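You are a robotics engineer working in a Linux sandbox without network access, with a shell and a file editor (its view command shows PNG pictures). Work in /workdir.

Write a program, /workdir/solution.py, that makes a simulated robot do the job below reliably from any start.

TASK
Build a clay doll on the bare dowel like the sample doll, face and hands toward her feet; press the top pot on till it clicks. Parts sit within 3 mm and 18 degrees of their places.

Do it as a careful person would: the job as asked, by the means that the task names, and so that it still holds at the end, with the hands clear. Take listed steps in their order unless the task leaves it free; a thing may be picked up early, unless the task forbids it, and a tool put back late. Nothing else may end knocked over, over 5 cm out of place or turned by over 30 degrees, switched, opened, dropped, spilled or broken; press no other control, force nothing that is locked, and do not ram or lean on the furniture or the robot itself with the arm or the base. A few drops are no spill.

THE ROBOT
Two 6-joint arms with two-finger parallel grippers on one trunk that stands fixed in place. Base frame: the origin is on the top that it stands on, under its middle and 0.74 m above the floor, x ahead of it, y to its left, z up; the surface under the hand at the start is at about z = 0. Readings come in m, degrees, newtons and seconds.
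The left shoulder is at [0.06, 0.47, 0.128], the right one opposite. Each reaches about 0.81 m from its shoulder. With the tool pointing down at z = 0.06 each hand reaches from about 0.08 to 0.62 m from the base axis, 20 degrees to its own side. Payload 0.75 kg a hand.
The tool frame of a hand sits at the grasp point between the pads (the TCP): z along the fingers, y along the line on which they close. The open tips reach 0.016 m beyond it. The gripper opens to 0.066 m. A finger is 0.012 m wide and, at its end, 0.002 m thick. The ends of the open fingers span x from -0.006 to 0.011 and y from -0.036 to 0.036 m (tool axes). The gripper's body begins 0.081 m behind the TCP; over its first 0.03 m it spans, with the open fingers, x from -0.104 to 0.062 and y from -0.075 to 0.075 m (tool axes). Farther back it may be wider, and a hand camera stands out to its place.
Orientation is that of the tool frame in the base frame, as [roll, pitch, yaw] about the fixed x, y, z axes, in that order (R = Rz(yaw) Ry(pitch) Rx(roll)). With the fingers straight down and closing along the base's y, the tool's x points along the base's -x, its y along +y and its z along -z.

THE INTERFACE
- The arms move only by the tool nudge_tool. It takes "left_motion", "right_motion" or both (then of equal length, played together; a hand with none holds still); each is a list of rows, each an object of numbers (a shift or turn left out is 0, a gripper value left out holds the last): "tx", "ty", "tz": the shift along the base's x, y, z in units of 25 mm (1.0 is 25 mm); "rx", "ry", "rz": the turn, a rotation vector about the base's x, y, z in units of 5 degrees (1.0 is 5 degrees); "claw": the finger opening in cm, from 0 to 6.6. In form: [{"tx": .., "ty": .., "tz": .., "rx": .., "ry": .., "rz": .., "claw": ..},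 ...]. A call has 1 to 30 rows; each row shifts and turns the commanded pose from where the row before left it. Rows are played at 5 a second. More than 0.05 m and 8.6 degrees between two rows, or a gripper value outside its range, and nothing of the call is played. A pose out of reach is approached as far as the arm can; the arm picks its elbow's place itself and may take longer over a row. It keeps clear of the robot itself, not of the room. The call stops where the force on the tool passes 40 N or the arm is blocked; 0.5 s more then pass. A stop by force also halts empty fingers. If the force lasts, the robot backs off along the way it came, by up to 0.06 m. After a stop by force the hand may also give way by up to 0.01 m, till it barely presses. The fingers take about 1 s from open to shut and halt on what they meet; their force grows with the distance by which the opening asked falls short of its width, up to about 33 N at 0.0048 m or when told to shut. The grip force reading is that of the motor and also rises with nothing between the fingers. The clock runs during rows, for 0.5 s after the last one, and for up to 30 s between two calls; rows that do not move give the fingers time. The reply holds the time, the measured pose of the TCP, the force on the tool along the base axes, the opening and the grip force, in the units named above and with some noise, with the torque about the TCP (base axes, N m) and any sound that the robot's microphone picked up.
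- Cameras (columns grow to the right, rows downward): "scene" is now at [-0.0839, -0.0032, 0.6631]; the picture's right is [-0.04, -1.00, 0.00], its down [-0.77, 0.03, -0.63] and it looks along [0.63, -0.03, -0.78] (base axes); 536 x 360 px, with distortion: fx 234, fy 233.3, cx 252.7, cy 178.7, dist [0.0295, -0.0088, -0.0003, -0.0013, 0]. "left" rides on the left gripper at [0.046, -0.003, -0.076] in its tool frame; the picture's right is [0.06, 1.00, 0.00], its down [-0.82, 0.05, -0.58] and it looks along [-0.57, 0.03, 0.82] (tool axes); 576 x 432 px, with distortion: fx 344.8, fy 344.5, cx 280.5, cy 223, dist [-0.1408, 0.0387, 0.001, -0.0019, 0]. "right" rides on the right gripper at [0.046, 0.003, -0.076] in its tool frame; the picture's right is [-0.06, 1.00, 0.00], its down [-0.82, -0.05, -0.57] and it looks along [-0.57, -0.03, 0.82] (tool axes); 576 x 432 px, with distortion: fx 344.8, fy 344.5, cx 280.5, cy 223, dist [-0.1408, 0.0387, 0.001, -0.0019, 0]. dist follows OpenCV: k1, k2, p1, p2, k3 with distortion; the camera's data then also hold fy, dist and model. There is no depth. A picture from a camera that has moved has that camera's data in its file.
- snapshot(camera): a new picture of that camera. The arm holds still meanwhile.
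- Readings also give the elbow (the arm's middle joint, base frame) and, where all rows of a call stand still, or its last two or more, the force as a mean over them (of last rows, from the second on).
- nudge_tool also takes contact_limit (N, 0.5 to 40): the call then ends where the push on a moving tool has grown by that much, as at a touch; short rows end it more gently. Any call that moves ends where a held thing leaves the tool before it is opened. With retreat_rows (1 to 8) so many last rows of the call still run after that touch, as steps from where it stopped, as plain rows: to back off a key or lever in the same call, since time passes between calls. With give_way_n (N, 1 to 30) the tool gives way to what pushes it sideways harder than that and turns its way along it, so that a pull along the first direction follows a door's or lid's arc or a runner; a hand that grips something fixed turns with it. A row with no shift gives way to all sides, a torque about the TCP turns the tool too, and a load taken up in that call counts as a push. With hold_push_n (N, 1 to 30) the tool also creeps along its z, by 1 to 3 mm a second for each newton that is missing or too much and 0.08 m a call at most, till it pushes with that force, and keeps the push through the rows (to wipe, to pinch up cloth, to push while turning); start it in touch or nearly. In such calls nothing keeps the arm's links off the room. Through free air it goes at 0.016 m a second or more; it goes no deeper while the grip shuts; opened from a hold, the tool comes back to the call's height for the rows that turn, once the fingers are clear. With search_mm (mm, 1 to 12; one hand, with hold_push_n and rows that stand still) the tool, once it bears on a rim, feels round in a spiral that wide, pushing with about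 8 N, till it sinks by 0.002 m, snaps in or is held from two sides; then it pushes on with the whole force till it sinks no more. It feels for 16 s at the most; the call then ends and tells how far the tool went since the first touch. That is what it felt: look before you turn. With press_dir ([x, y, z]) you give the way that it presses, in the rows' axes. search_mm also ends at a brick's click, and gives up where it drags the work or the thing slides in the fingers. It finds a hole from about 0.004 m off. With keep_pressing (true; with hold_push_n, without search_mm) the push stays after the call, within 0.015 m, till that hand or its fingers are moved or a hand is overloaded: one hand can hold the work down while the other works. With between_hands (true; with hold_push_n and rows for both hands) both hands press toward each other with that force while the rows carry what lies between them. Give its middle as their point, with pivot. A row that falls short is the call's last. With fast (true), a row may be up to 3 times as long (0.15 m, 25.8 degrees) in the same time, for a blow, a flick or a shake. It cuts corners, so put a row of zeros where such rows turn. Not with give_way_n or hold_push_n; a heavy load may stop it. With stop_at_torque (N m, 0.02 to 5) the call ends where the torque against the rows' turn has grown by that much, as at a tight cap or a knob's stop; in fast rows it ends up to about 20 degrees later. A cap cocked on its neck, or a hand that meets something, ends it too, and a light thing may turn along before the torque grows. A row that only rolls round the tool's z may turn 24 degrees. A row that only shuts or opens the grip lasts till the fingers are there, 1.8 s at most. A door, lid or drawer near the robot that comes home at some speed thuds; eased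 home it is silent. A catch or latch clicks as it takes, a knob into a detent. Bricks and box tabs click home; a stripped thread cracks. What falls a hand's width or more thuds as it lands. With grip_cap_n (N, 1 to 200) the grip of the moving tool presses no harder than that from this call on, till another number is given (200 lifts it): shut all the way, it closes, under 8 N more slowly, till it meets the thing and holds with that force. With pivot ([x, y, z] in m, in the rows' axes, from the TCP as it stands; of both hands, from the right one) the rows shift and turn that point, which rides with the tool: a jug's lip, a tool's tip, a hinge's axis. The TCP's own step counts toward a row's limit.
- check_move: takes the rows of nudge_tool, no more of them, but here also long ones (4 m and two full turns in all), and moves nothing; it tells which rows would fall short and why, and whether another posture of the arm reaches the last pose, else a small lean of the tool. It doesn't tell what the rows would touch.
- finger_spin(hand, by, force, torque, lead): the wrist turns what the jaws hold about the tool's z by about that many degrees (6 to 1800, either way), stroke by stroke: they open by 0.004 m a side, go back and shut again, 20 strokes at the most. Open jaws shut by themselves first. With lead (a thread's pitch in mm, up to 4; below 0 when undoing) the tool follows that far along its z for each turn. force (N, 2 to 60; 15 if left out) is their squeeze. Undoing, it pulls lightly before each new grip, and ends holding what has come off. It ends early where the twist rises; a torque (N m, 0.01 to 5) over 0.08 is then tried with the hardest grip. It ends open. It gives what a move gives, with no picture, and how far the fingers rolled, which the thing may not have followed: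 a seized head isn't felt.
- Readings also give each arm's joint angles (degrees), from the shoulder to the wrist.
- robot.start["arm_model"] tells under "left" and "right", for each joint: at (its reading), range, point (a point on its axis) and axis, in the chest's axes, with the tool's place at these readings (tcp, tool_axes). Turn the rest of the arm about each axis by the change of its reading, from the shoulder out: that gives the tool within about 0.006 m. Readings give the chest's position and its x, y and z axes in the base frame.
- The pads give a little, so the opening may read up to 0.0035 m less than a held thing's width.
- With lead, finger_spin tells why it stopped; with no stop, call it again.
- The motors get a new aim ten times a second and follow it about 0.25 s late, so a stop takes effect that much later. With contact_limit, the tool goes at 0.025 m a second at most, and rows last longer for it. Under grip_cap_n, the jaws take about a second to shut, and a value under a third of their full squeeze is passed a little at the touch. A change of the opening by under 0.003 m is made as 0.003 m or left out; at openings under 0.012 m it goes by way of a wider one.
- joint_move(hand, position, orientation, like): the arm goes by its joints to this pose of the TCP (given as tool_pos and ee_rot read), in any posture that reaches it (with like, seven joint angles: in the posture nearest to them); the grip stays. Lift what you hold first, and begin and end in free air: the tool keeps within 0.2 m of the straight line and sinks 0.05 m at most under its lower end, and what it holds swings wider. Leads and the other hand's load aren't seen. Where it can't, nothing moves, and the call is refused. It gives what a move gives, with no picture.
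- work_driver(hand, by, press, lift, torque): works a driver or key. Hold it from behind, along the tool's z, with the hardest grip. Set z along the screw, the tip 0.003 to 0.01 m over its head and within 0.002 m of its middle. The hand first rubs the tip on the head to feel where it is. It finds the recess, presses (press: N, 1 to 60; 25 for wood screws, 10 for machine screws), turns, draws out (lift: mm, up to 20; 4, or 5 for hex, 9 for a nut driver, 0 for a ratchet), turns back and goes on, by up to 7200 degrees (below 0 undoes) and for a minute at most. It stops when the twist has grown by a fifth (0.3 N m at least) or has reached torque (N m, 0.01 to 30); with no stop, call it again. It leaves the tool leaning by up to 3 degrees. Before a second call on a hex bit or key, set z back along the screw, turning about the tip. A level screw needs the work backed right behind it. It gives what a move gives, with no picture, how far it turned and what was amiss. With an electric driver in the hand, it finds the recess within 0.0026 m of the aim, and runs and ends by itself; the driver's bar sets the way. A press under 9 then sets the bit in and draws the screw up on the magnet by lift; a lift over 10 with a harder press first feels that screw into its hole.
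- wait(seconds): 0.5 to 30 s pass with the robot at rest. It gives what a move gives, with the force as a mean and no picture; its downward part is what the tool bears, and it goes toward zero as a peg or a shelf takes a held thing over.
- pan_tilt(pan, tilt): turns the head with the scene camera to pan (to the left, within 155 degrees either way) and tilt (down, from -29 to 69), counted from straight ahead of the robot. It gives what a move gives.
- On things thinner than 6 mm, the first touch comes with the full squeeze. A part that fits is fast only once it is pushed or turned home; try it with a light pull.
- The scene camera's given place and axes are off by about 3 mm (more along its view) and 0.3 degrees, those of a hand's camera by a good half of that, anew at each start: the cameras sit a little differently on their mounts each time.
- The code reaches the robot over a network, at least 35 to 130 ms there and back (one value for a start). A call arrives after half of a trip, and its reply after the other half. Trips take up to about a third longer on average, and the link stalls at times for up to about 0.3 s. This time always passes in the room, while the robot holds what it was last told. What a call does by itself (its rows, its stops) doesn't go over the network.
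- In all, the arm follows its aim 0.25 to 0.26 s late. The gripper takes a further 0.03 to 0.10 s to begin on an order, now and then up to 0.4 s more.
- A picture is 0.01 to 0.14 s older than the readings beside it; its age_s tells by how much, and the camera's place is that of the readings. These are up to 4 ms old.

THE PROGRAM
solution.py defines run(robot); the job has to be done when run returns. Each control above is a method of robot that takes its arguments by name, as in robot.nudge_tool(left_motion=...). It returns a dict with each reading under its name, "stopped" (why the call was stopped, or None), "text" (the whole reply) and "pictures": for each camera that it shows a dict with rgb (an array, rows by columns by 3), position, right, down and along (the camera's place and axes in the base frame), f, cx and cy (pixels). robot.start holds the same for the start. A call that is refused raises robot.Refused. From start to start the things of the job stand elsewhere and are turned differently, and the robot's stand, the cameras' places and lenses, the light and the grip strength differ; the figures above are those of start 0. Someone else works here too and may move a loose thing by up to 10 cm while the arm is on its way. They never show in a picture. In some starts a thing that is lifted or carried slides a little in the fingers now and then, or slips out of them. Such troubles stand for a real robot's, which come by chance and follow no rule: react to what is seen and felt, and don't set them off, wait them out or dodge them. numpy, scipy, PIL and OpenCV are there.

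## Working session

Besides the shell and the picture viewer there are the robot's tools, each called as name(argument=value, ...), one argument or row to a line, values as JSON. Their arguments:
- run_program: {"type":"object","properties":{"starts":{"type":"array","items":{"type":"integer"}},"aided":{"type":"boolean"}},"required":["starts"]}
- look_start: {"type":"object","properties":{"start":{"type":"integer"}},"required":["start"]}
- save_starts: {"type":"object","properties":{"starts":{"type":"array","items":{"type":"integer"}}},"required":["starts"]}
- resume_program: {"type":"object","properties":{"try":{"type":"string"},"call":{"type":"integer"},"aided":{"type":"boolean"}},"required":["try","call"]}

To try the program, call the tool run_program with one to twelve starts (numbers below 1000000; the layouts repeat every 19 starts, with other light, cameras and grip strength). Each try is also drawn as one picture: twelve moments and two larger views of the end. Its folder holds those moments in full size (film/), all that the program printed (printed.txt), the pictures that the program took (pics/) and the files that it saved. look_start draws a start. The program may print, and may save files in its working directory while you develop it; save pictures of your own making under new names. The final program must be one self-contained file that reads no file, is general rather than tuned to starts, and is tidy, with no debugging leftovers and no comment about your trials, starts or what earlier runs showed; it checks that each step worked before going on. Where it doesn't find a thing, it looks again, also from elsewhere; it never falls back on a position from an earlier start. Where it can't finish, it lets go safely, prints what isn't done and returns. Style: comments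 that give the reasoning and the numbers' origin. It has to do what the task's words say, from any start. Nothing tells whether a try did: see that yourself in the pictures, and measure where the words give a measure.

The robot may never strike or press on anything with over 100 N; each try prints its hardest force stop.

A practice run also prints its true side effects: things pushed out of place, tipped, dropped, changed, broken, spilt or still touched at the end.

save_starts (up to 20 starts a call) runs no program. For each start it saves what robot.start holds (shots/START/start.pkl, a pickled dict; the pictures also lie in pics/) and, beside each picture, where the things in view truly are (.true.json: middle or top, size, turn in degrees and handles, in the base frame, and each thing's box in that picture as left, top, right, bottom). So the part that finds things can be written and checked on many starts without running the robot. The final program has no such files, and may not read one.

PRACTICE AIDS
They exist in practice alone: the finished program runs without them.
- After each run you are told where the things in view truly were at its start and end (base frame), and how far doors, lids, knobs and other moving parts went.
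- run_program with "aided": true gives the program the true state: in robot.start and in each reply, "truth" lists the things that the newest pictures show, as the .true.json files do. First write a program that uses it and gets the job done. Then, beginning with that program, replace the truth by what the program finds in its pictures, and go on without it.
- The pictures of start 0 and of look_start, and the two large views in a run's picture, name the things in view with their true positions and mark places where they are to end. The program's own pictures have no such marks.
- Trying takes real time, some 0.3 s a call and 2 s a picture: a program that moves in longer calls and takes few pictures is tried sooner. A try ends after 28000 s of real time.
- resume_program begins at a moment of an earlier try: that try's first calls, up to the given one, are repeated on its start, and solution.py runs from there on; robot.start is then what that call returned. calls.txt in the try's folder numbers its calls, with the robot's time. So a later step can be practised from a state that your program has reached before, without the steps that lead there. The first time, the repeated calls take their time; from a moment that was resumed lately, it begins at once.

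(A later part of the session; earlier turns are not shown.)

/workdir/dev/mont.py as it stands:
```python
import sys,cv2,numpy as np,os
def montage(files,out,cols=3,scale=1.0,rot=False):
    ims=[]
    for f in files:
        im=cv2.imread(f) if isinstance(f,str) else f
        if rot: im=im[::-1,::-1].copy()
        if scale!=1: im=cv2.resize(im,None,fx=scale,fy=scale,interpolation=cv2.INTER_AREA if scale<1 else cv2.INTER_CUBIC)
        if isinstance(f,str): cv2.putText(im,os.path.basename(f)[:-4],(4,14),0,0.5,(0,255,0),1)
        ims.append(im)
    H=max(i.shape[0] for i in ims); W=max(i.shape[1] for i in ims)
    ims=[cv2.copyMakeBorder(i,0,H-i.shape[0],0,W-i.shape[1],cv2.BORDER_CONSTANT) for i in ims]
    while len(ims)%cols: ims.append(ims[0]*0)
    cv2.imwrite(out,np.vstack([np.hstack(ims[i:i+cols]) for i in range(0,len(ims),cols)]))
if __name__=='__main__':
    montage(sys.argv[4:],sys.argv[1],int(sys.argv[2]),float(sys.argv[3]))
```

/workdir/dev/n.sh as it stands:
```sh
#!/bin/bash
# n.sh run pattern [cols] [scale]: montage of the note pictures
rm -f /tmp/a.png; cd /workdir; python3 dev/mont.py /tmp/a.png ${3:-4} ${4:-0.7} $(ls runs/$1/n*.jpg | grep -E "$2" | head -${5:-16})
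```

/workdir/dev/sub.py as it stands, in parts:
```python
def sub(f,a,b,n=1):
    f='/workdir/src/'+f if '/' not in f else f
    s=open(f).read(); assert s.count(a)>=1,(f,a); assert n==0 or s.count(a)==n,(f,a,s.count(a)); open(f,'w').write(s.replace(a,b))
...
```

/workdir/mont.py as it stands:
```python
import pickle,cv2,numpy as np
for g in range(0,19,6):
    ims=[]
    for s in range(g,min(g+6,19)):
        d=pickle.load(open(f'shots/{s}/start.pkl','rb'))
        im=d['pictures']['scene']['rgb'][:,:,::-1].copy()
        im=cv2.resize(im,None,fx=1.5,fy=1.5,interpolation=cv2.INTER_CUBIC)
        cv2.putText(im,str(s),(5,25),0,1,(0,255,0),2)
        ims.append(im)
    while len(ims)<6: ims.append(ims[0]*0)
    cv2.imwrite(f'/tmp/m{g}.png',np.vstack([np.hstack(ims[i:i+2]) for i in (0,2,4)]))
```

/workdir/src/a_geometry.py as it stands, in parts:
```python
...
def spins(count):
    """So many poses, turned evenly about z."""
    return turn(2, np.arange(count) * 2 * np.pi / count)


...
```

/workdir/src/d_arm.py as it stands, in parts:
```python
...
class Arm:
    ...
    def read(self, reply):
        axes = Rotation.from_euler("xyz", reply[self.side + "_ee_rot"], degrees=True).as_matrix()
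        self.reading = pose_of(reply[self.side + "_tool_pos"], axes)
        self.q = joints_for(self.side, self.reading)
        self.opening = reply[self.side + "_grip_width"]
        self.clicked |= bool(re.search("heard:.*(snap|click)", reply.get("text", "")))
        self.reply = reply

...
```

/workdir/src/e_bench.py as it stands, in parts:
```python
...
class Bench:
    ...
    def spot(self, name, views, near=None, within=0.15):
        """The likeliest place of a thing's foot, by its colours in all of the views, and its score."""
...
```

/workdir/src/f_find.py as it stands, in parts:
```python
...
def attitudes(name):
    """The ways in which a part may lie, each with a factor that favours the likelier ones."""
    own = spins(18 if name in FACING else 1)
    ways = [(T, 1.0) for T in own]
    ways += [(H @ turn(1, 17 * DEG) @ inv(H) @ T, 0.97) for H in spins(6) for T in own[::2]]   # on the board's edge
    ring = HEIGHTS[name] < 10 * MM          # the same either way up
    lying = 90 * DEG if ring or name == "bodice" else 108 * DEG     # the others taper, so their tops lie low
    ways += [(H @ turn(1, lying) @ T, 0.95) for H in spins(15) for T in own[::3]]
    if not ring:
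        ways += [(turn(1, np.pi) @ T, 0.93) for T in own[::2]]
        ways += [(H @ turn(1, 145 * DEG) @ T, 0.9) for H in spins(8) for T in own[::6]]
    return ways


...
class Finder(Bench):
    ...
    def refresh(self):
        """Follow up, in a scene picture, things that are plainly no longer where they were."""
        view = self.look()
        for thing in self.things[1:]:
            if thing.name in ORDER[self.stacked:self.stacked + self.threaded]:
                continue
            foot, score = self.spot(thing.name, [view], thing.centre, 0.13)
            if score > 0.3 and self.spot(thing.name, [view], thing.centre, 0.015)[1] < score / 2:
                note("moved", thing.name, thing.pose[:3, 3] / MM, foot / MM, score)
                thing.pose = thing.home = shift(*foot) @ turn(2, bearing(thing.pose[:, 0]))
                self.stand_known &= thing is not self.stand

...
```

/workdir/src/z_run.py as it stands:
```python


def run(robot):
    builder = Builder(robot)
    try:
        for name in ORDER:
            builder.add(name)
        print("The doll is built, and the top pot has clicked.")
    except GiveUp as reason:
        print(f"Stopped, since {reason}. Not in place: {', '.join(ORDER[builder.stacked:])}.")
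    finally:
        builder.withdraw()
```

```bash
cd /workdir && cat src/g_plan.py src/h_build.py
```

```text
# ----------------------------------------------------------------------------- planning grips
# The fingers close across a part's axis, so that they centre it.  For each part, in mm and degrees:
# the height of the grip (where the part is widest), how far beyond the TCP the pads meet it (low
# grips need the very tips), its width, and the best pitch of the hand.  The pitch is a trade: the
# housing on top of the hand has to pass the dowel, the camera underneath has to clear the table.
GRIPS = {"skirt": (10, 9, 57, 36), "frill": (6, 11, 49, 37), "bodice": (20, 5, 47, 48), "necklace": (5, 11, 24, 55),
         "head": (18.4, 6, 39.5, 50), "pad": (5, 11, 30, 55), "large pot": (13.4, 7, 42.5, 50),
         "small pot": (10, 9, 29.5, 60)}
PITCHES = np.array([32, 35, 38, 41, 45, 50, 55, 60, 66, 73, 81, 90]) * DEG
AZIMUTHS = np.arange(-180, 180, 10) * DEG
# The bodice is held by its shoulders or between hands and back; the fingers have to pass the head's bun.
SIDES = {"bodice": AZIMUTHS[::9], "head": AZIMUTHS[np.abs(np.sin(AZIMUTHS)) < 0.66]}
BACK_OFF = shift(0, 0, -45 * MM)            # the hand comes and goes along its fingers
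LIFT, HOVER = 25 * MM, 28 * MM
DROP = 3 * MM                               # a part that hangs high in the fingers may settle by this much
ENOUGH, AMPLE = 5 * MM, 22 * MM             # clearances


def opening_for(name):
    return min(OPEN, (GRIPS[name][2] + 20) * MM)


def grasps(name, pitches=PITCHES, azimuths=None):
    """Tool poses in the part's frame, by pitch and azimuth."""
    height, depth = np.array(GRIPS[name][:2]) * MM
    azimuths = SIDES.get(name, AZIMUTHS) if azimuths is None else azimuths
    pinch = np.array([3.3 * MM, 0, depth])
    x, _, z = FINGER[0] * MM - pinch        # the fingers' lowest corner stays 1.5 mm above the part's underside
    poses = np.array([shift(0, 0, max(height, 1.5 * MM + z * np.sin(pitch) + x * np.cos(pitch)))
                      @ pointing(azimuths, np.full(len(azimuths), pitch)) @ shift(*-pinch) for pitch in pitches])
    if name == "bodice":                    # the fingers close on the middle between its arms and its back
        across = poses[..., :3, 1]
        extent = across @ np.vstack([piece.points for piece in SHAPES[name]]).T
        poses[..., :3, 3] += across * (extent.max(-1) + extent.min(-1))[..., None] / 2
        poses[..., 2, 3] += 5 * MM * (np.abs(across[..., 0]) > 0.95)            # up by its hands
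    return poses


def any_grasps(part):
    """Grasps from all round and either way up.  A lying bodice has to be taken as it has rolled."""
    rolled = part.name == "bodice" and tilt_of(part.pose) > 30 * DEG
    pitches = np.r_[PITCHES, np.arange(100, 390, 12) * DEG]
    return grasps(part.name, pitches, AZIMUTHS if rolled else None).reshape(-1, 4, 4)


class Planner(Finder):
    """Chooses grips that work both where a part is taken and where it has to go."""

    def room(self, arm, poses, name, ignore=None):
        """The least clearance over the first axis of `poses`; 10 degrees to a joint's limit count as 2 cm."""
        result = np.where((poses[0, ..., 2, 2] < -0.2) & (np.abs(poses[0, ..., 2, 1]) < 0.5), AMPLE, -1)   # from above
        for q in arm.joints_at(poses):
            free = result > 0
            spare = ENOUGH + 0.1 * np.nan_to_num(np.minimum(q - JOINTS_LOW, JOINTS_HIGH - q)[free].min(-1))
            gap = self.clearance(arm, q[free], opening_for(name), ignore=ignore, close=True)
            result[free] = np.min([result[free], spare, gap], 0)
        return result

    def room_on_bench(self, arm, tools, part):
        way = np.array([tools, tools @ BACK_OFF, raised(tools, LIFT), tools @ shift(0, 0, -20 * MM)])
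        room = self.room(arm, way, part.name, part)
        for failed in (tool for its_arm, tool in self.shunned if its_arm is arm):
            alike = np.sum(tools[..., :3, :3] * failed[:3, :3], (-1, -2)) > 1 + 2 * np.cos(9 * DEG)
            near = norm(tools[..., :3, 3] - failed[:3, 3], axis=-1) < 0.02
            room = np.where(alike & near, room / 20, room)
        return room

    def room_on_dowel(self, arm, grips, name):
        heights = np.linspace(SEATS[name], DOWEL_TOP + HOVER, 6)
        way = [raised(self.stand.pose, height) @ grips for height in heights]
        return self.room(arm, np.array(way + [way[0] @ BACK_OFF]), name)

    def final_grasps(self, name):
        """For each arm, the grasps of a part that leave room on the way down the dowel, with that room."""
        grips, finals = grasps(name), {}
        for arm in self.arms:
            room = self.room_on_dowel(arm, grips, name)
            if name not in FACING:          # a round part may go on with any side to the front
                room = np.broadcast_to(room.max(1, keepdims=True), room.shape)
            liking = np.broadcast_to(-0.3 * MM * np.abs(PITCHES / DEG - GRIPS[name][3])[:, None], room.shape)
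            finals[arm] = grips[room > ENOUGH], room[room > ENOUGH], liking[room > ENOUGH]
        return finals

    def best_final(self, arm, part, finals):
        """The best of the final grasps for a part as it lies, and its room (below ENOUGH: there is none)."""
        grips, room, liking = finals[arm]
        if not len(grips):
            return None, -1
        here = self.room_on_bench(arm, part.pose @ grips, part)
        both = np.minimum(here, room)
        best = np.where(both > ENOUGH, both + 0.2 * (here + room) + liking, -1).argmax()
        return grips[best], both[best]

    def fingertips(self, part):
        """An arm, and its pose in the part's frame with the tips of the fingers on top of the part.

        A steep hand in line with the arm puts the least twist on the soft wrist.
        """
        headings, pitches = (a.ravel() for a in np.meshgrid(AZIMUTHS, PITCHES[:-2]))
        poses = shift(0, 0, HEIGHTS[part.name]) @ pointing(headings, pitches) @ shift(*-FINGER[0] * MM)
        places = [raised(self.stand.pose, height) for height in (SEATS[part.name], part.pose[2, 3] + HOVER)]
        for arm in self.arms:
            way = np.array([place @ poses @ back for place in places for back in (np.eye(4), BACK_OFF)])
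            room = self.room(arm, way, part.name, part)
            twist = np.nan_to_num(np.abs(arm.joints_at(way[0])[:, 3]))
            if room.max() > ENOUGH:
                return arm, poses[np.where(room > ENOUGH, room + 0.02 * (pitches - twist), -1).argmax()]
        raise Trouble(f"no way to press on the {part.name}")

    def turning_grip(self, part, angle):
        """An arm, its grasp of a seated part, and the steps in which it can turn that by `angle` or some of it."""
        grips = grasps(part.name).reshape(-1, 4, 4)
        for share in (1, 0.6, 0.3):
            turns = turn(2, np.linspace(0, share * angle, int(abs(share * angle) / (4 * DEG)) + 2))
            way = np.array([part.pose @ T @ grips @ back for T in turns[[0, -1]] for back in (np.eye(4), BACK_OFF)])
            for arm in self.arms:
                room = self.room(arm, way, part.name, part)
                if room.max() > MM:         # the parts above are slimmer than their cylinders
                    return arm, grips[room.argmax()], turns
        raise Trouble(f"no way to turn the {part.name}")

    def heading_on_dowel(self, arm):
        """The turn of the held part about the dowel that leaves the hand most room, or None."""
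        name, grip = arm.held.name, inv(arm.held.pose)
        yaws = np.array([0, -3, 3, -6, 6]) * DEG if name in FACING else AZIMUTHS
        room = self.room_on_dowel(arm, turn(2, yaws) @ raised(grip, DROP), name)
        if name in FACING:
            merit = np.minimum(room, 2 * ENOUGH) - 0.02 * np.abs(yaws)
        else:                               # among the roomy headings, the one with the wrist least twisted
            q = arm.joints_at(raised(self.stand.pose, DOWEL_TOP) @ turn(2, yaws) @ grip)
            merit = room - 0.004 * np.nan_to_num(np.abs(q[:, 3]) + np.abs(q[:, 4] - 55 * DEG))
        best = np.where(room > 0.6 * ENOUGH, merit, -1).argmax()
        return yaws[best] if room[best] > 0.6 * ENOUGH else None

    def passes_down(self, arm, yaw):
        """Whether there is still room for the way down the dowel, with the part as it now sits in the hand."""
        grip = turn(2, yaw) @ raised(inv(arm.held.pose), DROP)
        return self.room_on_dowel(arm, grip[None], arm.held.name)[0] > 0

    def free_places(self, part):
        """Flat places with space for a part, 4 cm apart; roomy ones amid the right arm's field come first."""
        radius = norm(RIMS[part.name][:, :2], axis=1).max()
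        places = GRID[::9][(GRID[::9, 0] > 0.1) & (GRID[::9, 0] + radius < self.board.pose[0, 3] + TABLE_END)]
        space = np.min([norm(places - [x, y], axis=1) - r - radius for x, y, r, _, _ in self.obstacles(part)], 0)
        merit = np.minimum(space, 0.06) - 0.15 * norm(places - [0.3, -0.15], axis=1)
        merit[~self.level(places, radius + 5 * MM) | (space < 0.015) | (np.abs(places[:, 1]) > 0.4)] = -1
        while merit.max() > -1:
            place = places[merit.argmax()]
            merit[norm(places - place, axis=1) < 0.04] = -1
            yield shift(*place, self.ground(place))

    def prospect(self, part, finals):
        """What a part's pose is worth: the room for a final grasp, or less than ENOUGH if it needs another move."""
        if tilt_of(part.pose) < DEG:
            return max(0.9 * ENOUGH, *(self.best_final(arm, part, finals)[1] for arm in self.arms))
        righting = part.pose @ grasps(part.name, PITCHES[:4], AZIMUTHS if part.name == "bodice" else None)
        return 0.8 * ENOUGH / AMPLE * max(0, self.room_on_bench(self.right, righting, part).max())

    def staging(self, arm, part, grip, finals):
        """The most promising pose in which `arm` can put the part down (or None), and its prospect.

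        That is upright if the grip allows it, else tipped about the line of the pads onto its side or head.
        """
        best, pads = (None, -1), grip[:3, 1] * [1, 1, 0] / norm(grip[:2, 1])
        tips = np.vstack([finger.points for finger in fingers(opening_for(part.name))])
        for angle, goal in ((0, 3 * ENOUGH), (90, 0.7 * ENOUGH), (-90, 0.7 * ENOUGH), (180, 0)):
            ways = turn(2, AZIMUTHS[::2]) @ resting(part.name, moved(np.eye(4), np.r_[0, 0, 0, angle * DEG * pads]))
            # If the fingertips reach lower than the part, it has to fall that last little way.
            fall, tried = np.clip(1.5 * MM - apply(ways[0] @ grip, tips)[:, 2].min(), 0, 3 * DROP), 0
            for place in self.free_places(part) if (ways[0] @ grip)[2, 2] < -0.45 else []:
                if tried == 20 or best[1] >= goal:
                    break
                room = self.room_on_bench(arm, raised(place @ ways @ grip, fall), part)
                tried += room.max() > ENOUGH
                for k in np.argsort(-room)[:len(ways) if angle or part.name in FACING else 1]:
                    if room[k] > max(best[1], ENOUGH) and best[1] < goal:
                        worth = min(room[k], self.prospect(Thing(part.name, place @ ways[k]), finals))
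                        best = max(best, (raised(place @ ways[k], fall), worth), key=lambda pair: pair[1])
        return best

    def choose(self, part):
        """An arm and a grasp for a part: one that can go on to the dowel, or else one that can move it."""
        finals = self.final_grasps(part.name)
        for arm in self.arms:
            grip, room = self.best_final(arm, part, finals)
            if room > ENOUGH:
                return arm, grip
        grips = any_grasps(part)
        tools, best = part.pose @ grips, (0, None, None)
        # A hand about 65 degrees steep is surest, with the fingers level.
        awkward = 0.01 * np.abs(np.arcsin(-tools[:, 2, 2].clip(-1, 1)) - 65 * DEG) + 0.03 * np.abs(tools[:, 2, 1])
        for arm in self.arms:
            room = self.room_on_bench(arm, tools, part)
            merit = np.where(room > 0, np.minimum(room, room * 5 - 4 * ENOUGH) - awkward, -1)
            while merit.max() > -1 and best[0] < 2 * ENOUGH:
                k = merit.argmax()
                merit[np.sum(tools[:, :3, :3] * tools[k, :3, :3], (1, 2)) > 1 + 2 * np.cos(25 * DEG)] = -1
                place, then = self.staging(arm, part, grips[k], finals)
                if place is not None:
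                    worth = min(room[k], ENOUGH) + min(then, ENOUGH)
                    best = max(best, (worth, arm, grips[k]), key=lambda entry: entry[0])
        if best[1] is None:
            raise Trouble(f"no way to grip the {part.name}")
        return best[1:]


# ---------------------------------------------------------------------------------- handling
# Where to try the bore's mouth, in mm along and across the hand's heading.  The dowel's cone guides it
# in from 2.5 mm off.  The camera is least sure of the distance, and puts the dowel about 1 mm too far out.
AIMS = [(-1, 0), (-3.2, 0), (1.2, 0), (-1, 2.5), (-1, -2.5), (-5.5, 0), (3.5, 0)]
SNUG, TOP = ORDER[-2:]                      # the large pot is a friction fit, the small one snaps on
# How far a part must be on to stay there: past the 3 mm cone and the bore's chamfer, or wedged on half the cone.
ENGAGED, WEDGED = 6.5 * MM, 1.5 * MM
TOPPLING = 4 * DEG                          # from this lean on, pushing only turns the large pot between the pads
# Pushes in newtons: more than the joints' friction; less than topples the large pot between the pads;
# less than the grip holds; and, since some three quarters of a push reach the part, short of the stop at 40 N.
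TIGHT, FIRM, GRIPPED, HARDEST = 7, 15, 33, 47


class Handler(Planner):
    """Takes a part, threads it on the dowel and presses it home."""

    def mouth(self, arm):
        """Where the lower end of the held part's bore is, from the foot of the stand."""
        return (arm.tool @ arm.held.pose - self.stand.pose)[:3, 3]

    def on_dowel(self, arm):
        """Whether the held part would stay on the dowel without the hand."""
        mouth, wedges = self.mouth(arm), arm.held.name == SNUG and arm.lean < 7 * DEG
        return norm(mouth[:2]) < 7 * MM and DOWEL_TOP - mouth[2] > (WEDGED if wedges else ENGAGED)

    def sight_part(self, arm, part):
        """A look from where the hand now is takes out what is left of the arm's errors."""
        view = self.look(arm)
        view.give = np.full(6, 1e-6)
        part.home, part.give = part.pose, leeway(2, 0.7, 0.05, 3) if tilt_of(part.pose) < DEG else leeway(2, 2, 2, 3)
        share = refit([view], part, (14, 8, 5, 3, 2))
        note("near", part.name, part, share, [view])
        if share < 0.35:
            part.pose = part.home
            raise Trouble(f"the {part.name} is no longer where it was")

    def approach(self, arm, part, grip):
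        """Bring the open hand before a part; False if the robot would not let it go on from there."""
        self.engage(arm)
        arm.grip(opening_for(part.name))
        self.shunned.append((arm, part.pose @ grip))    # till it has worked
        # Things may be moved meanwhile, so the hand looks again before it comes down among them.
        above = raised(part.pose @ grip @ BACK_OFF, LIFT)
        if self.clearance(arm, arm.joints_at(above[None]))[0] > ENOUGH:
            self.travel(arm, above)
            self.sight_part(arm, copy(part))
        self.travel(arm, part.pose @ grip @ BACK_OFF)
        self.sight_part(arm, part)
        return arm.may_reach(part.pose @ grip)

    def grasp(self, arm, part, grip):
        name, target = part.name, part.pose @ grip
        for short in (18 * MM, 5 * MM, 0):
            arm.creep(target @ shift(0, 0, -short), 0.004)
        arm.trim(np.zeros(3), target[:3, 3], [target[:3, 1], [0, 0, 1], np.cross(target[:3, 1], [0, 0, 0.5])])
        note("at", name, step_to(target, arm.tool))
        if norm(step_to(target, arm.tool)[:3]) > 6 * MM:
            arm.take_rest()
            raise Trouble(f"the hand did not get to the {name}")
        arm.grip(0)
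        note("gripped", name, arm.opening)
        if not arm.feels(name):
            raise Trouble(f"the fingers missed the {name}")
        arm.held = Thing(name, inv(arm.tool) @ part.pose, TAKEN if tilt_of(part.pose) < DEG else SLID / 3)
        arm.held.pose[1, 3] = inv(grip)[1, 3]           # the fingers have centred it
        del self.parts[name], self.shunned[-1]

    def pick(self, part):
        for _ in range(6):
            arm, grip = self.choose(part)
            note("chose", part.name, arm.side, np.arcsin(-grip[2, 2]) / DEG, bearing((part.pose @ grip)[:, 2]) / DEG)
            if self.approach(arm, part, grip):
                break
        else:
            raise Trouble(f"the {part.name} is too near the robot")
        self.grasp(arm, part, grip)
        arm.creep(raised(part.pose @ grip, LIFT), 0.005)
        self.measure_held(arm, self.look(arm))

    def let_go(self, arm):
        """Open the fingers and draw them back."""
        name = arm.held.name
        self.parts[name], arm.held = Thing(name, arm.tool @ arm.held.pose), None
        arm.relax()
        arm.grip(opening_for(name))
        arm.slide(arm.tool_at(arm.goal) @ BACK_OFF, 0.006)

    def set_down(self, arm):
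        held = arm.held
        place, _ = self.staging(arm, held, inv(held.pose), self.final_grasps(held.name))
        if place is None:
            raise Trouble(f"no place to put the {held.name} down")
        note("staging", held.name, place[:3, 3] / MM)
        self.travel(arm, raised(place, LIFT) @ inv(held.pose))
        with suppress(Trouble):             # a part that is hard to make out is put down all the same
            self.measure_held(arm, self.look(arm))
        for height in (10 * MM, 3 * MM, -1.5 * MM):
            arm.creep(raised(place, height) @ inv(held.pose))
        self.let_go(arm)

    def put_off(self, arm):
        """With no way to a free place, lower the held part where it is till something is about to touch."""
        way = arm.joints_at(np.array([raised(arm.tool, -depth) for depth in np.arange(0, 0.6, 4 * MM)]))
        arm.play(way[:np.argmin(self.clearance(arm, way, held=arm.held) > 0)])
        self.let_go(arm)

    def sight_dowel(self, arm, views):
        """Take a picture, and measure in it and the earlier `views` both the held part and the dowel."""
        view, before = self.look(arm), self.stand.pose
        self.measure_held(arm, view)
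        if not view.lookup(view.inside, view.project(before[:3, 3] + [0, 0, DOWEL_TOP - 6 * MM]), False):
            return                          # under a tall part the tip comes into the picture only later
        view.things = view.things + [Thing(arm.held.name, view.pose @ inv(arm.mount) @ arm.held.pose)]
        view.give = leeway(0.1, 0.1, 0.03, 0.03)
        # A fit may catch only one side of so thin a rod, so it is begun from several places.
        best = 0, before
        for aside in (0, 2, -2, 4, -4, 6, -6, 9, -9, 12, -12):
            if best[0] < 0.6:
                self.stand.pose, view.slack = shift(*aside * MM * view.pose[:2, 0], 0) @ before, np.zeros(6)
                share = self.fit_stand([view], (8, 5, 3, 2))[self.stand]
                best = max(best, (share, self.stand.pose), key=lambda pair: pair[0])
        if best[0] < 0.3:
            self.stand.pose, self.stand_known = before, False
            raise Trouble("the dowel is not where it was")
        views.append(view)
        self.stand.pose = best[1]
        self.fit_stand(views, (8, 5, 3, 2, 2))
        note("dowel", "stand", self.stand, best[0], [view])

    def over_dowel(self, arm, yaw, height):
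        """The tool's pose with the held part on the dowel's axis."""
        return raised(self.stand.pose, height) @ turn(2, yaw) @ inv(arm.held.pose)

    def enter(self, arm, yaw):
        """Bring the held part's bore over the tip of the dowel; False if it will not go on."""
        views = []
        self.travel(arm, self.over_dowel(arm, yaw, DOWEL_TOP + HOVER))
        self.sight_dowel(arm, views)
        # The thin dowel shows its distance only when it is seen from both sides.
        for aside in (-25 * MM, 25 * MM):
            pose = self.over_dowel(arm, yaw, DOWEL_TOP + 17 * MM) @ shift(0, aside, 0)
            if self.clearance(arm, arm.joints_at(pose[None]))[0] > 2 * ENOUGH:
                arm.creep(pose, 0.008)
                self.sight_dowel(arm, views)
        for along, across in AIMS:
            offset = (turn(2, bearing(self.over_dowel(arm, yaw, 0)[:, 1])) @ [across * MM, -along * MM, 0, 0])[:3]
            for above in (18 * MM, 12 * MM):
                arm.creep(shift(*offset) @ self.over_dowel(arm, yaw, DOWEL_TOP + above), 0.006)
            self.sight_dowel(arm, views)
            if not self.passes_down(arm, yaw):
                return False
            line, place = shift(*offset) @ self.over_dowel(arm, yaw, DOWEL_TOP), self.stand.pose[:3, 3] + offset
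            for above, within in ((10 * MM, 0.5 * MM), (5 * MM, 0.8 * MM)):
                arm.slide(raised(line, above), 0.002)
                arm.trim(arm.held.pose[:3, 3], place, np.eye(3)[:2], within)
                note("centred", arm.held.name, norm((place - (arm.tool @ arm.held.pose)[:3, 3])[:2]), self.mouth(arm)[2] - DOWEL_TOP, tilt_of(arm.tool @ arm.held.pose) / DEG)
            if self.sink(arm, line):
                self.stand.pose = shift(*offset) @ self.stand.pose
                return True
            arm.slide(raised(line, 12 * MM), 0.004, 0)
        return False

    def sink(self, arm, line):
        """Lower the held part from `line`, its pose level with the tip; True if it goes on.

        It is pushed lightly while it may be resting on the tip, and firmly once the cone is inside.
        """
        snug = arm.held.name == SNUG
        inside = np.array([0.5, 2] if snug else [1, 4]) * MM
        arm.slide(raised(line, -4 * MM), 0.0015)
        for _ in range(12):
            depth = DOWEL_TOP - self.mouth(arm)[2]
            most = np.interp(depth, inside, [3, FIRM])
            if arm.push >= most:
                break
            arm.bear_down(raised(line, -np.clip(depth, 2 * MM, ENGAGED) - 4 * MM), most, 0.0015)
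            self.measure_held(arm, self.look(arm))
            mouth = self.mouth(arm)
            note("entered", arm.held.name, self.mouth(arm) - [0, 0, DOWEL_TOP], arm.push * MM, tilt_of(arm.tool @ arm.held.pose) / DEG * MM)
            askew = arm.lean > (TOPPLING if snug else 10 * DEG) or norm(mouth[:2]) > 7 * MM
            if askew or mouth[2] < DOWEL_TOP - ENGAGED:
                break
        return self.on_dowel(arm)

    def lower(self, arm, yaw):
        """Guide the held part down the dowel till it is seated or sits tight; long steps while it runs freely."""
        name, seat = arm.held.name, SEATS[arm.held.name]
        goal = self.mouth(arm)[2]
        for _ in range(40):
            height = self.mouth(arm)[2]
            if height < seat + 2.5 * MM or arm.push >= FIRM or (name == SNUG and arm.lean > TOPPLING):
                break
            free = arm.push < TIGHT and height - goal < 5 * MM
            step = np.clip(height - seat - 6 * MM, 8 * MM, 25 * MM) if free else 5 * MM
            goal = max(seat - 2 * MM, min(goal, height - step))
            arm.bear_down(self.over_dowel(arm, yaw, goal), FIRM, 0.004)
            note("down", name, goal, self.mouth(arm) - [0, 0, goal], arm.push)
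            if not free and self.measure_held(arm, self.look(arm)) > 2 * MM and not self.passes_down(arm, yaw):
                break

    def snap_on(self, arm):
        """Press the top pot on till it clicks; it does so only when upright, and the grip keeps it so."""
        while not arm.clicked and arm.push < GRIPPED and self.mouth(arm)[2] > SEATS[TOP] - 3 * MM:
            arm.play([arm.goal] * 3, push=min(arm.push + 3, GRIPPED))
            note("snap", TOP, self.mouth(arm) / MM, arm.push, arm.reply[arm.side + "_contact_force"], float(arm.clicked))

    def press(self, part, most):
        """Push a part down with the fingertips on its top, one on either side of the dowel."""
        name, seat, tips = part.name, SEATS[part.name], FINGER[0] * MM
        arm, pose = self.fingertips(part)
        self.engage(arm)
        self.travel(arm, raised(self.stand.pose, part.pose[2, 3] - self.stand.pose[2, 3] + 15 * MM) @ pose @ BACK_OFF)
        self.sight_part(arm, part)
        arm.grip((17.5 if name == TOP else 13) * MM)    # on the small pot's rim, which runs from 7.5 to 10.5 mm out
        top = (part.pose @ [0, 0, HEIGHTS[name], 1])[:3]
        start = top - self.stand.pose[:3, 3] - [0, 0, HEIGHTS[name]]
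        line = shift(*start) @ self.stand.pose @ pose
        for above in (15 * MM, 9 * MM, 4 * MM):
            arm.creep(raised(line, above), 0.004)
        arm.trim(tips, top, np.eye(3)[:2])

        def level():
            return (arm.tool @ np.r_[tips, 1] - self.stand.pose[:, 3])[2] - HEIGHTS[name]

        # A part that leans is brought upright on its way down.
        first, lean = start[2], np.r_[top[:2] - part.pose[:2, 3], 0]
        note("pressing", name, arm.side, np.arcsin(-pose[2, 2]) / DEG, lean / MM, first / MM)
        for _ in range(40):
            before, force = level(), arm.push
            goal = max(before - 5 * MM, seat - 6 * MM)
            arm.bear_down(raised(shift(*-lean * ramp(first - before, 0, 8 * MM)) @ line, goal - first), most, 0.002)
            note("pressed", name, level() / MM, arm.push, arm.reply[arm.side + "_contact_force"], ((arm.tool @ np.r_[tips, 1])[:2] - self.stand.pose[:2, 3]) / MM, float(arm.clicked))
            stalled = level() > before - 0.3 * MM
            home = arm.clicked if name == TOP else stalled and level() < seat + 2.5 * MM and force > TIGHT
            if home or (stalled and force >= most) or level() < seat - 9 * MM:
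                break
        arm.relax()
        arm.slide(raised(arm.tool, 10 * MM), 0.003)
        arm.grip(opening_for(name))
        arm.slide(arm.tool_at(arm.goal) @ BACK_OFF, 0.008)

    def turn_on_dowel(self, part, angle):
        """Grip a seated part again and turn it about the dowel, as far towards `angle` as there is room."""
        self.dress_stand(without=part.name)
        self.parts[part.name] = part
        arm, grip, turns = self.turning_grip(part, angle)
        note("turning", part.name, arm.side, bearing(turns[-1][:, 0]) / DEG, np.arcsin(-grip[2, 2]) / DEG)
        if not self.approach(arm, part, grip):
            raise Trouble(f"the {part.name} is too near the robot")
        self.grasp(arm, part, grip)
        arm.play(arm.joints_at(arm.tool_at(arm.goal) @ arm.held.pose @ turns @ inv(arm.held.pose)))
        self.let_go(arm)
```

```bash
cd /workdir && dev/n.sh 037_start120 'n(166|169|171|181|190|192|200|2[01][0-9])_.*bodice' 4 0.8 12; sed -n '/^200 /,/^260 /p' runs/037_start120/notes.txt | grep -v stock | cut -c1-150 | head -40
```

```text
200 fits bodice 0.34 [37.5 36.7 37.4 39.4] [-0.7 0.1 0.6 5.2 -3.3 1.6]
200 held bodice 0.34 [232.4 -152.0 43.3] tilt 89.9 yaw -91 moved [-0.0 -0.2 0.0 0.8 0.1 0.2]
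211 posed bodice 0.81 [233.4 -149.2 12.0] tilt 81.2 yaw -104 moved [2.9 -1.2 -7.4 -25.6 -8.3 -3.4]
211 chose bodice right 45.00 173.15
214 near bodice 0.78 [232.9 -149.2 12.3] tilt 81.9 yaw -103 moved [-0.5 -0.0 0.4 0.1 0.7 -0.4]
216 near bodice 0.75 [232.9 -149.4 12.3] tilt 82.2 yaw -103 moved [-0.5 -0.2 0.3 -0.1 0.9 -0.3]
220 at bodice [0.2 0.2 0.0 0.0 0.1 0.0]
221 gripped bodice 35.20
223 fits bodice 0.24 [30.8 27.0 29.4 62.0] [4.2 2.7 -5.4 -14.2 -0.8 -10.1]
223 held bodice 0.62 [234.0 -146.5 44.2] tilt 81.4 yaw -102 moved [0.0 0.0 0.0 0.0 0.0 0.0]
226 fits bodice 0.56 [58.2 59.1 58.7] [0.1 0.3 -0.3 -0.8 0.2 0.0]
226 held bodice 0.56 [338.3 32.7 250.1] tilt 0.0 yaw -6 moved [0.1 0.1 -0.2 -0.4 0.1 -0.0]
228 fits bodice 0.57 [50.0 58.6 57.1] [0.1 0.2 -0.3 -0.5 0.2 0.0]
228 held bodice 0.57 [319.7 20.5 232.4] tilt 0.9 yaw -5 moved [0.1 0.2 -0.3 -0.6 0.1 -0.1]
228 dowel stand 0.92 [338.4 32.6 9.0] tilt 0.0 yaw 0 moved [0.0 -0.1 0.0 -0.0 0.0 -0.0]
231 fits bodice 0.58 [56.7 57.1 59.1] [0.2 0.3 -0.4 -0.7 0.2 0.1]
231 held bodice 0.58 [339.3 32.2 228.9] tilt 0.6 yaw -6 moved [0.1 0.2 -0.2 -0.6 0.1 -0.1]
231 dowel stand 0.54 [338.7 31.7 9.7] tilt 0.0 yaw 0 moved [0.6 -0.8 0.7 0.0 0.0 -0.0]
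234 centred bodice 0.30 5.06 0.60
235 centred bodice 0.31 5.16 0.60
238 fits bodice 0.59 [55.8 59.7 56.9] [0.2 0.1 -0.4 -0.4 0.2 0.1]
238 held bodice 0.59 [339.1 30.4 216.2] tilt 0.2 yaw -6 moved [0.1 0.2 -0.3 -0.6 0.1 -0.2]
238 entered bodice [0.5 -1.3 -6.5] 0.61 0.24
240 fits bodice 0.59 [55.8 59.7 58.3] [0.2 0.2 -0.3 -0.5 0.3 0.1]
240 held bodice 0.59 [339.9 31.5 212.2] tilt 0.1 yaw -6 moved [0.1 0.2 -0.2 -0.7 0.1 -0.2]
240 entered bodice [1.2 -0.2 -10.5] 0.92 0.08
241 down bodice 177.49 [0.8 -0.3 1.2] 0.91
242 down bodice 153.65 [0.2 -0.1 0.4] 1.66
243 down bodice 129.09 [-0.1 -0.1 3.0] 1.94
244 down bodice 107.07 [-0.4 0.2 0.7] 3.85
245 down bodice 84.00 [-0.2 0.8 1.6] 4.30
246 down bodice 77.63 [-0.7 0.5 1.6] 5.36
253 feet stand 0.97 [338.2 31.0 8.6] tilt 0.0 yaw -0 moved [0.2 -0.0 -0.1 0.0 0.0 -8.2]
255 placed bodice 0.79 [338.0 30.6 87.2] tilt 0.4 yaw -5 moved [-0.3 -0.2 0.5 -0.1 0.4 -4.4]
255 rel bodice [-0.3 -0.2 0.2 -0.1 0.4 -4.4]
255 yaw bodice -4.44
260 posed necklace 0.88 [431.2 3.7 9.1] tilt 0.0 yaw 2 moved [0.1 0.0 0.1 0.0 0.0 7.1]
```

View /tmp/a.png

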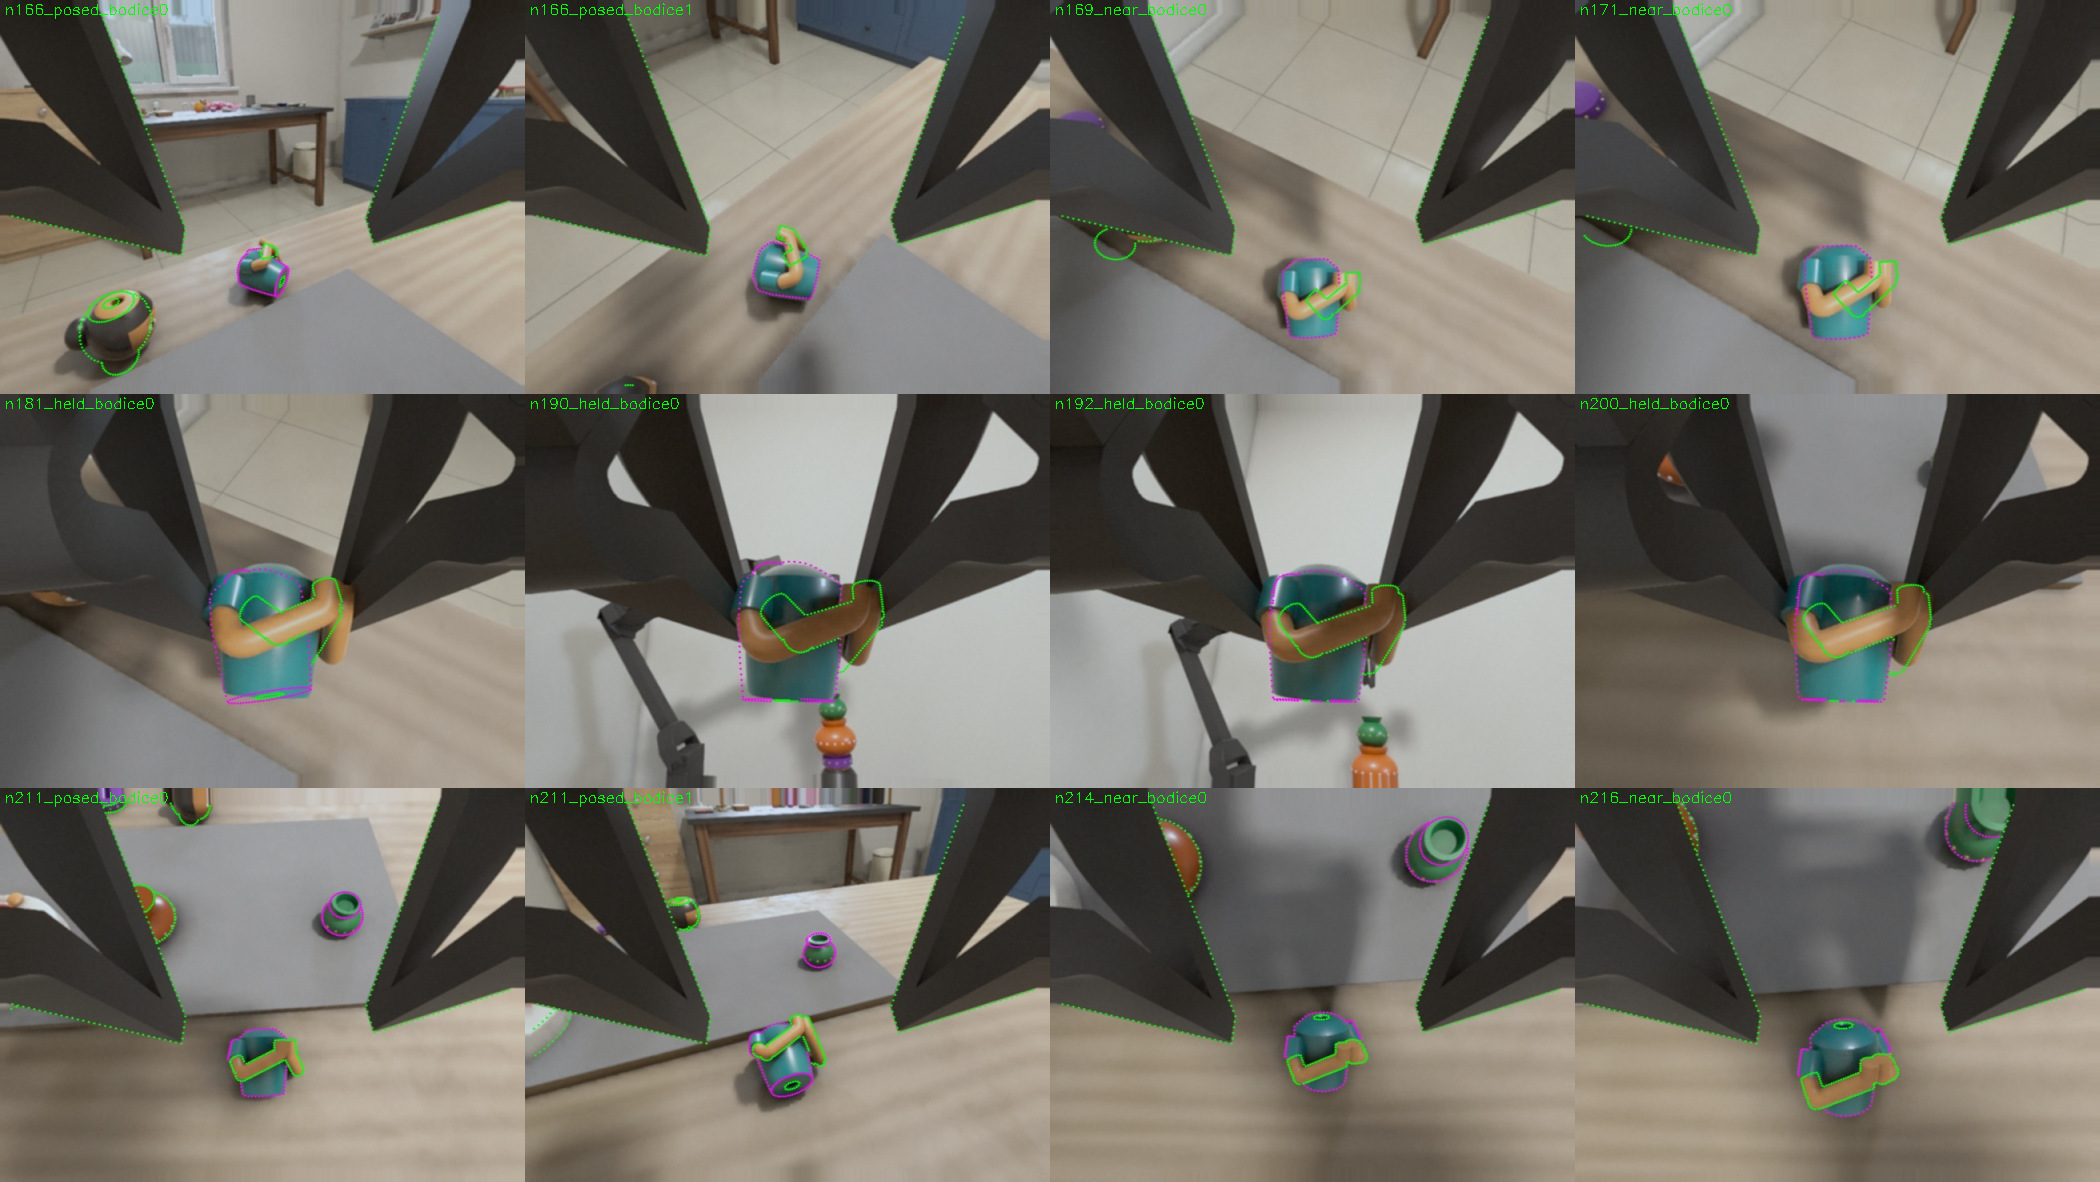

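```bash
cd /workdir && cat dev/t_pose2.py; cat dev/st.py; cat dev/sub.py; sed -n 1,60p dev/tail.py
```

```text
exec(open('dev/st.py').read())
def note(*a): pass
from multiprocessing import Pool
def one(run):
    r=Replay(run); D=pickle.load(open(run+'/dump.pkl','rb')); S=pickle.load(open(run+'/states.pkl','rb')); out=[]
    for k,what,name,pose,home,vs,_ in D:
        if what not in('posed','placed') or (what=='placed' and name not in FACING) or ('106' in run and k>260): continue
        b=restore(types.SimpleNamespace(start=None),base64.b64encode(pickle.dumps(S[k]))); views=[]
        for kk,side,tint,P,things in vs:
            v=getattr(b,side).view(r.get(kk)['pictures'][side]); v.things=b.things; views.append(v)
        got=[]; globals()['note']=lambda w,n,p,sh,v: got.append(sh); t=time.time()
        if what=='posed':
            foot,s=b.spot(name,views,pose[:3,3],0.05); b.pose_part(name,views,foot); p=b.parts[name]
        else: p=b.find_on_dowel(name,views)
        d=step_to(pose,p.pose) if p else np.ones(6)
        out.append((run[5:],k,what,name,got[0],norm(d[:3])/MM,np.arccos(np.clip(pose[:3,2]@p.pose[:3,2],-1,1))/DEG if p else 99,abs(d[5])/DEG*(name in FACING),time.time()-t))
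    return out
with Pool(2) as P: res=sum(P.map(one,sorted(glob.glob(sys.argv[1]))),[])
print(len(res),'mean time %.1f'%np.mean([x[-1] for x in res]))
for x in res:
    if x[4]<0.55 or x[5]>1.5 or x[6]>3 or x[7]>4: print(*x[:4],np.round(x[4:],2))
exec(open('/workdir/dev/lib.py').read())
exec(open('/workdir/src/z_run.py').read()); exec(open('/workdir/dev/tail.py').read())
def note(*a): print(*a)
import base64,types
def state(run,k):
    S=pickle.load(open(f'runs/{run}/states.pkl','rb'))
    return restore(types.SimpleNamespace(start=None),base64.b64encode(pickle.dumps(S[k if k>=0 else sorted(S)[k]])))
Arm.view=_view
def sub(f,a,b,n=1):
    f='/workdir/src/'+f if '/' not in f else f
    s=open(f).read(); assert s.count(a)>=1,(f,a); assert n==0 or s.count(a)==n,(f,a,s.count(a)); open(f,'w').write(s.replace(a,b))
def between(f,a,b,new):
    f='/workdir/src/'+f; s=open(f).read(); i=s.index(a); j=s.index(b,i+1) if b else len(s); open(f,'w').write(s[:i]+new+s[j:])


# ---- development wrapper (not part of the final program)
import pickle as _pickle, traceback as _tb, time as _time
np.set_printoptions(precision=2, suppress=True, linewidth=200)
class _Rec:
    def __init__(s, r):
        s._r = r; s.start = r.start; s.Refused = r.Refused; s.log = [('start', {}, s._strip(r.start))]; s.truth = {}
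        s._tr(r.start)
    def _tr(s, d):
        for t in d.get('truth') or []: s.truth[t['name']] = t
    def _strip(s, d):
        d = dict(d); d['pictures'] = {k: {a: b for a, b in p.items() if a != 'rgb'} for k, p in (d.get('pictures') or {}).items()}; return d
    def __getattr__(s, n):
        def f(**k):
            if n == 'snapshot' and BUILDER: STATES[len(s.log)] = freeze(BUILDER)
            try: d = getattr(s._r, n)(**k)
            except s.Refused as e:
                s.log.append((n, k, {'refused': str(e)})); raise
            s.log.append((n, k, s._strip(d))); s._tr(d); return d
        return f
_TN = {'doll skirt':'skirt','doll frill':'frill','doll bodice':'bodice','doll necklace':'necklace','doll head':'head','pot pad':'pad','large water pot':'large pot','small water pot':'small pot','doll stand':'stand','sample doll':'sample'}
def _overlay(v, name, s=1.0):
    im = cv2.resize((255*np.clip(v.rgb[:,:,::-1]/2.2,0,1)**.8).astype('u1'),None,fx=s,fy=s,interpolation=cv2.INTER_CUBIC); index, drawn = v.paint(v.things)
    for k,(t,p,c,l) in enumerate(drawn):
        if t.name in ('board','arm'): continue
        for u in v.outline(index,drawn,k)[1]: cv2.circle(im,(int((u[0]+.5)*s*16-8),int((u[1]+.5)*s*16-8)),12,(0,255,0) if p.colour not in('green','teal') else (255,0,255),-1,cv2.LINE_AA,4)
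    return im[::-1,::-1].copy() if v.f > 300 else im
def _f(x):
    if isinstance(x, str): return x
    x = np.asarray(x, float)
    return '%.2f' % x if x.ndim == 0 else '[' + ' '.join('%.1f' % y for y in x) + ']'
def note(what, name, *a):
    k = len(REC.log) - 1; out = []
    if a and isinstance(a[0], Thing):
        t, share, views = a[:3]; arm = a[3] if len(a) > 3 else None
        P = arm.tool @ t.pose if arm else t.pose
        out = ['%.2f' % share, _f(P[:3, 3] / MM), 'tilt %.1f yaw %.0f' % (tilt_of(P) / DEG, bearing(P[:, 0]) / DEG), 'moved', _f(step_to(t.home, t.pose) / np.repeat([MM, DEG], 3))]
        T = [x for n, x in REC.truth.items() if _TN.get(n) == name]
        if T: out += ['TRUE', _f(np.array(T[0]['centre']) / MM), 'tilt %d yaw %d' % (T[0]['tilt'], (T[0]['yaw'] + 90) % 360 - 180)]
        DUMP.append((k, what, name, t.pose, t.home, [(v.k, v.side, v.tint, v.pose, [(x.name, x.pose) for x in v.things if x.name in SHAPES]) for v in views], arm and arm.tool))
        for i, v in enumerate(views):
            w = copy(v); w.things = [x for x in v.things if x.name != t.name] + [t]
            cv2.imwrite('n%03d_%s_%s%d.jpg' % (k, what, name.replace(' ', ''), i), _overlay(w, name))
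    elif what == 'at': out = [_f(a[0] / np.repeat([MM, DEG], 3))]
    elif what in ('gripped', 'entered'): out = [_f(x if isinstance(x, str) else np.asarray(x) / MM) for x in a]
    elif what in ('centred', 'down'): out = [_f(np.asarray(x) / MM) for x in a[:-1]] + [_f(a[-1])]
    else: out = [_f(x) for x in a]
    with open('notes.txt', 'a') as f: f.write(' '.join([str(k), what, name] + out) + '\n')
_run = run
DUMP = []
_view = Arm.view
def _view2(arm, picture):
    v = _view(arm, picture); v.k, v.side, v.tint = len(REC.log) - 1, arm.side, arm.tint; return v
Arm.view = _view2
def run(robot):
    global REC
    REC = r = _Rec(robot); t = _time.process_time()
    try: _run(r)
    except Exception: print(_tb.format_exc()[-400:])
```

```bash
cd /workdir && rm -rf src_bak8 && cp -r src src_bak8 && python3 - <<'E'
exec(open('dev/sub.py').read())
sub('f_find.py','''            if score > 0.3 and self.spot(thing.name, [view], thing.centre, 0.015)[1] < score / 2:
''','''            # The arms may hide the old place, so only a sure find counts: chance likenesses score up to 0.35.
            if score > 0.6 and self.spot(thing.name, [view], thing.centre, 0.015)[1] < score / 2:
''')
sub('f_find.py','for H in spins(15) for T in own[::3]]','for H in spins(15) for T in own]')
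E
python3 - <<'E'
import re,glob
# list lying poses across runs
for f in sorted(glob.glob('/workdir/runs/03[3-7]*/notes.txt')):
    for l in open(f):
        m=re.match(r'(\d+) posed (\w+( pot)?) ([\d.]+) .* tilt ([\d.]+)',l)
        if m and float(m.group(5))>30 and m.group(2) in('bodice','head'): print(f.split('/')[-2],l[:110].strip())
E
```

```text
033_start6 155 posed bodice 0.80 [480.8 -210.9 12.2] tilt 81.2 yaw -71 moved [4.3 -3.1 -7.3 -14.2 -16.9 3.8] TRUE [499.0
034_start25 162 posed bodice 0.77 [484.9 -211.8 12.5] tilt 81.3 yaw -70 moved [5.4 -4.0 -6.9 -13.8 -16.7 4.2] TRUE [499.0
034_start25 188 posed bodice 0.86 [269.9 -159.5 12.3] tilt 82.1 yaw 77 moved [-5.2 -3.2 -7.2 18.8 9.3 -16.7] TRUE [251.0 -
034_start6 149 posed bodice 0.81 [480.9 -211.3 11.7] tilt 81.7 yaw -70 moved [4.4 -3.4 -7.7 -14.3 -16.3 3.8] TRUE [499.0
034_start6 175 posed bodice 0.80 [265.8 -160.9 12.2] tilt 81.1 yaw 75 moved [-4.8 -3.1 -7.3 19.4 10.1 -17.9] TRUE [251.0
035_start101 153 posed bodice 0.81 [477.5 -206.8 12.8] tilt 81.5 yaw -71 moved [1.0 1.0 -6.6 -13.9 -16.2 2.9]
035_start101 182 posed bodice 0.84 [264.8 -161.3 12.3] tilt 81.9 yaw 78 moved [-4.3 5.4 -7.1 20.3 5.4 7.6]
035_start106 419 posed head 0.19 [-73.1 -417.5 18.6] tilt 83.0 yaw 6 moved [2.4 0.5 -1.1 0.9 -7.0 -2.8]
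036_start11 282 posed head 0.88 [241.6 -93.0 33.9] tilt 105.0 yaw -13 moved [0.2 2.6 4.4 17.1 15.6 -1.1] TRUE [232.0 -102.
036_start11 292 posed head 0.88 [241.5 -93.1 34.1] tilt 105.1 yaw -13 moved [1.6 4.0 4.6 17.3 15.6 -1.0] TRUE [232.0 -102.
036_start11 302 posed head 0.88 [241.6 -93.1 34.3] tilt 105.2 yaw -13 moved [1.7 4.0 4.8 17.3 15.6 -1.1] TRUE [232.0 -102.
036_start11 312 posed head 0.91 [241.4 -93.2 34.1] tilt 105.1 yaw -13 moved [0.1 3.9 4.6 17.2 15.6 -1.0] TRUE [232.0 -102.
036_start11 322 posed head 0.89 [241.6 -93.2 34.3] tilt 105.0 yaw -13 moved [1.7 3.9 4.8 17.1 15.5 -1.1] TRUE [232.0 -102.
036_start11 332 posed head 0.90 [241.4 -92.9 33.8] tilt 105.1 yaw -13 moved [0.1 2.7 4.3 17.2 15.5 -1.0] TRUE [232.0 -102.
036_start11 342 posed head 0.89 [241.6 -93.2 34.1] tilt 105.1 yaw -13 moved [0.2 2.4 4.6 17.2 15.6 -0.9] TRUE [232.0 -102.
036_start11 352 posed head 0.90 [241.5 -93.2 34.1] tilt 105.2 yaw -13 moved [0.1 3.9 4.6 17.4 15.5 -1.0] TRUE [232.0 -102.
036_start11 362 posed head 0.91 [241.4 -93.0 34.0] tilt 105.2 yaw -13 moved [0.0 2.6 4.5 17.3 15.6 -1.0] TRUE [232.0 -102.
037_start120 166 posed bodice 0.60 [487.9 -208.3 11.5] tilt 82.9 yaw -61 moved [-0.6 4.0 -8.0 16.2 4.1 -16.4]
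037_start120 211 posed bodice 0.81 [233.4 -149.2 12.0] tilt 81.2 yaw -104 moved [2.9 -1.2 -7.4 -25.6 -8.3 -3.4]
```

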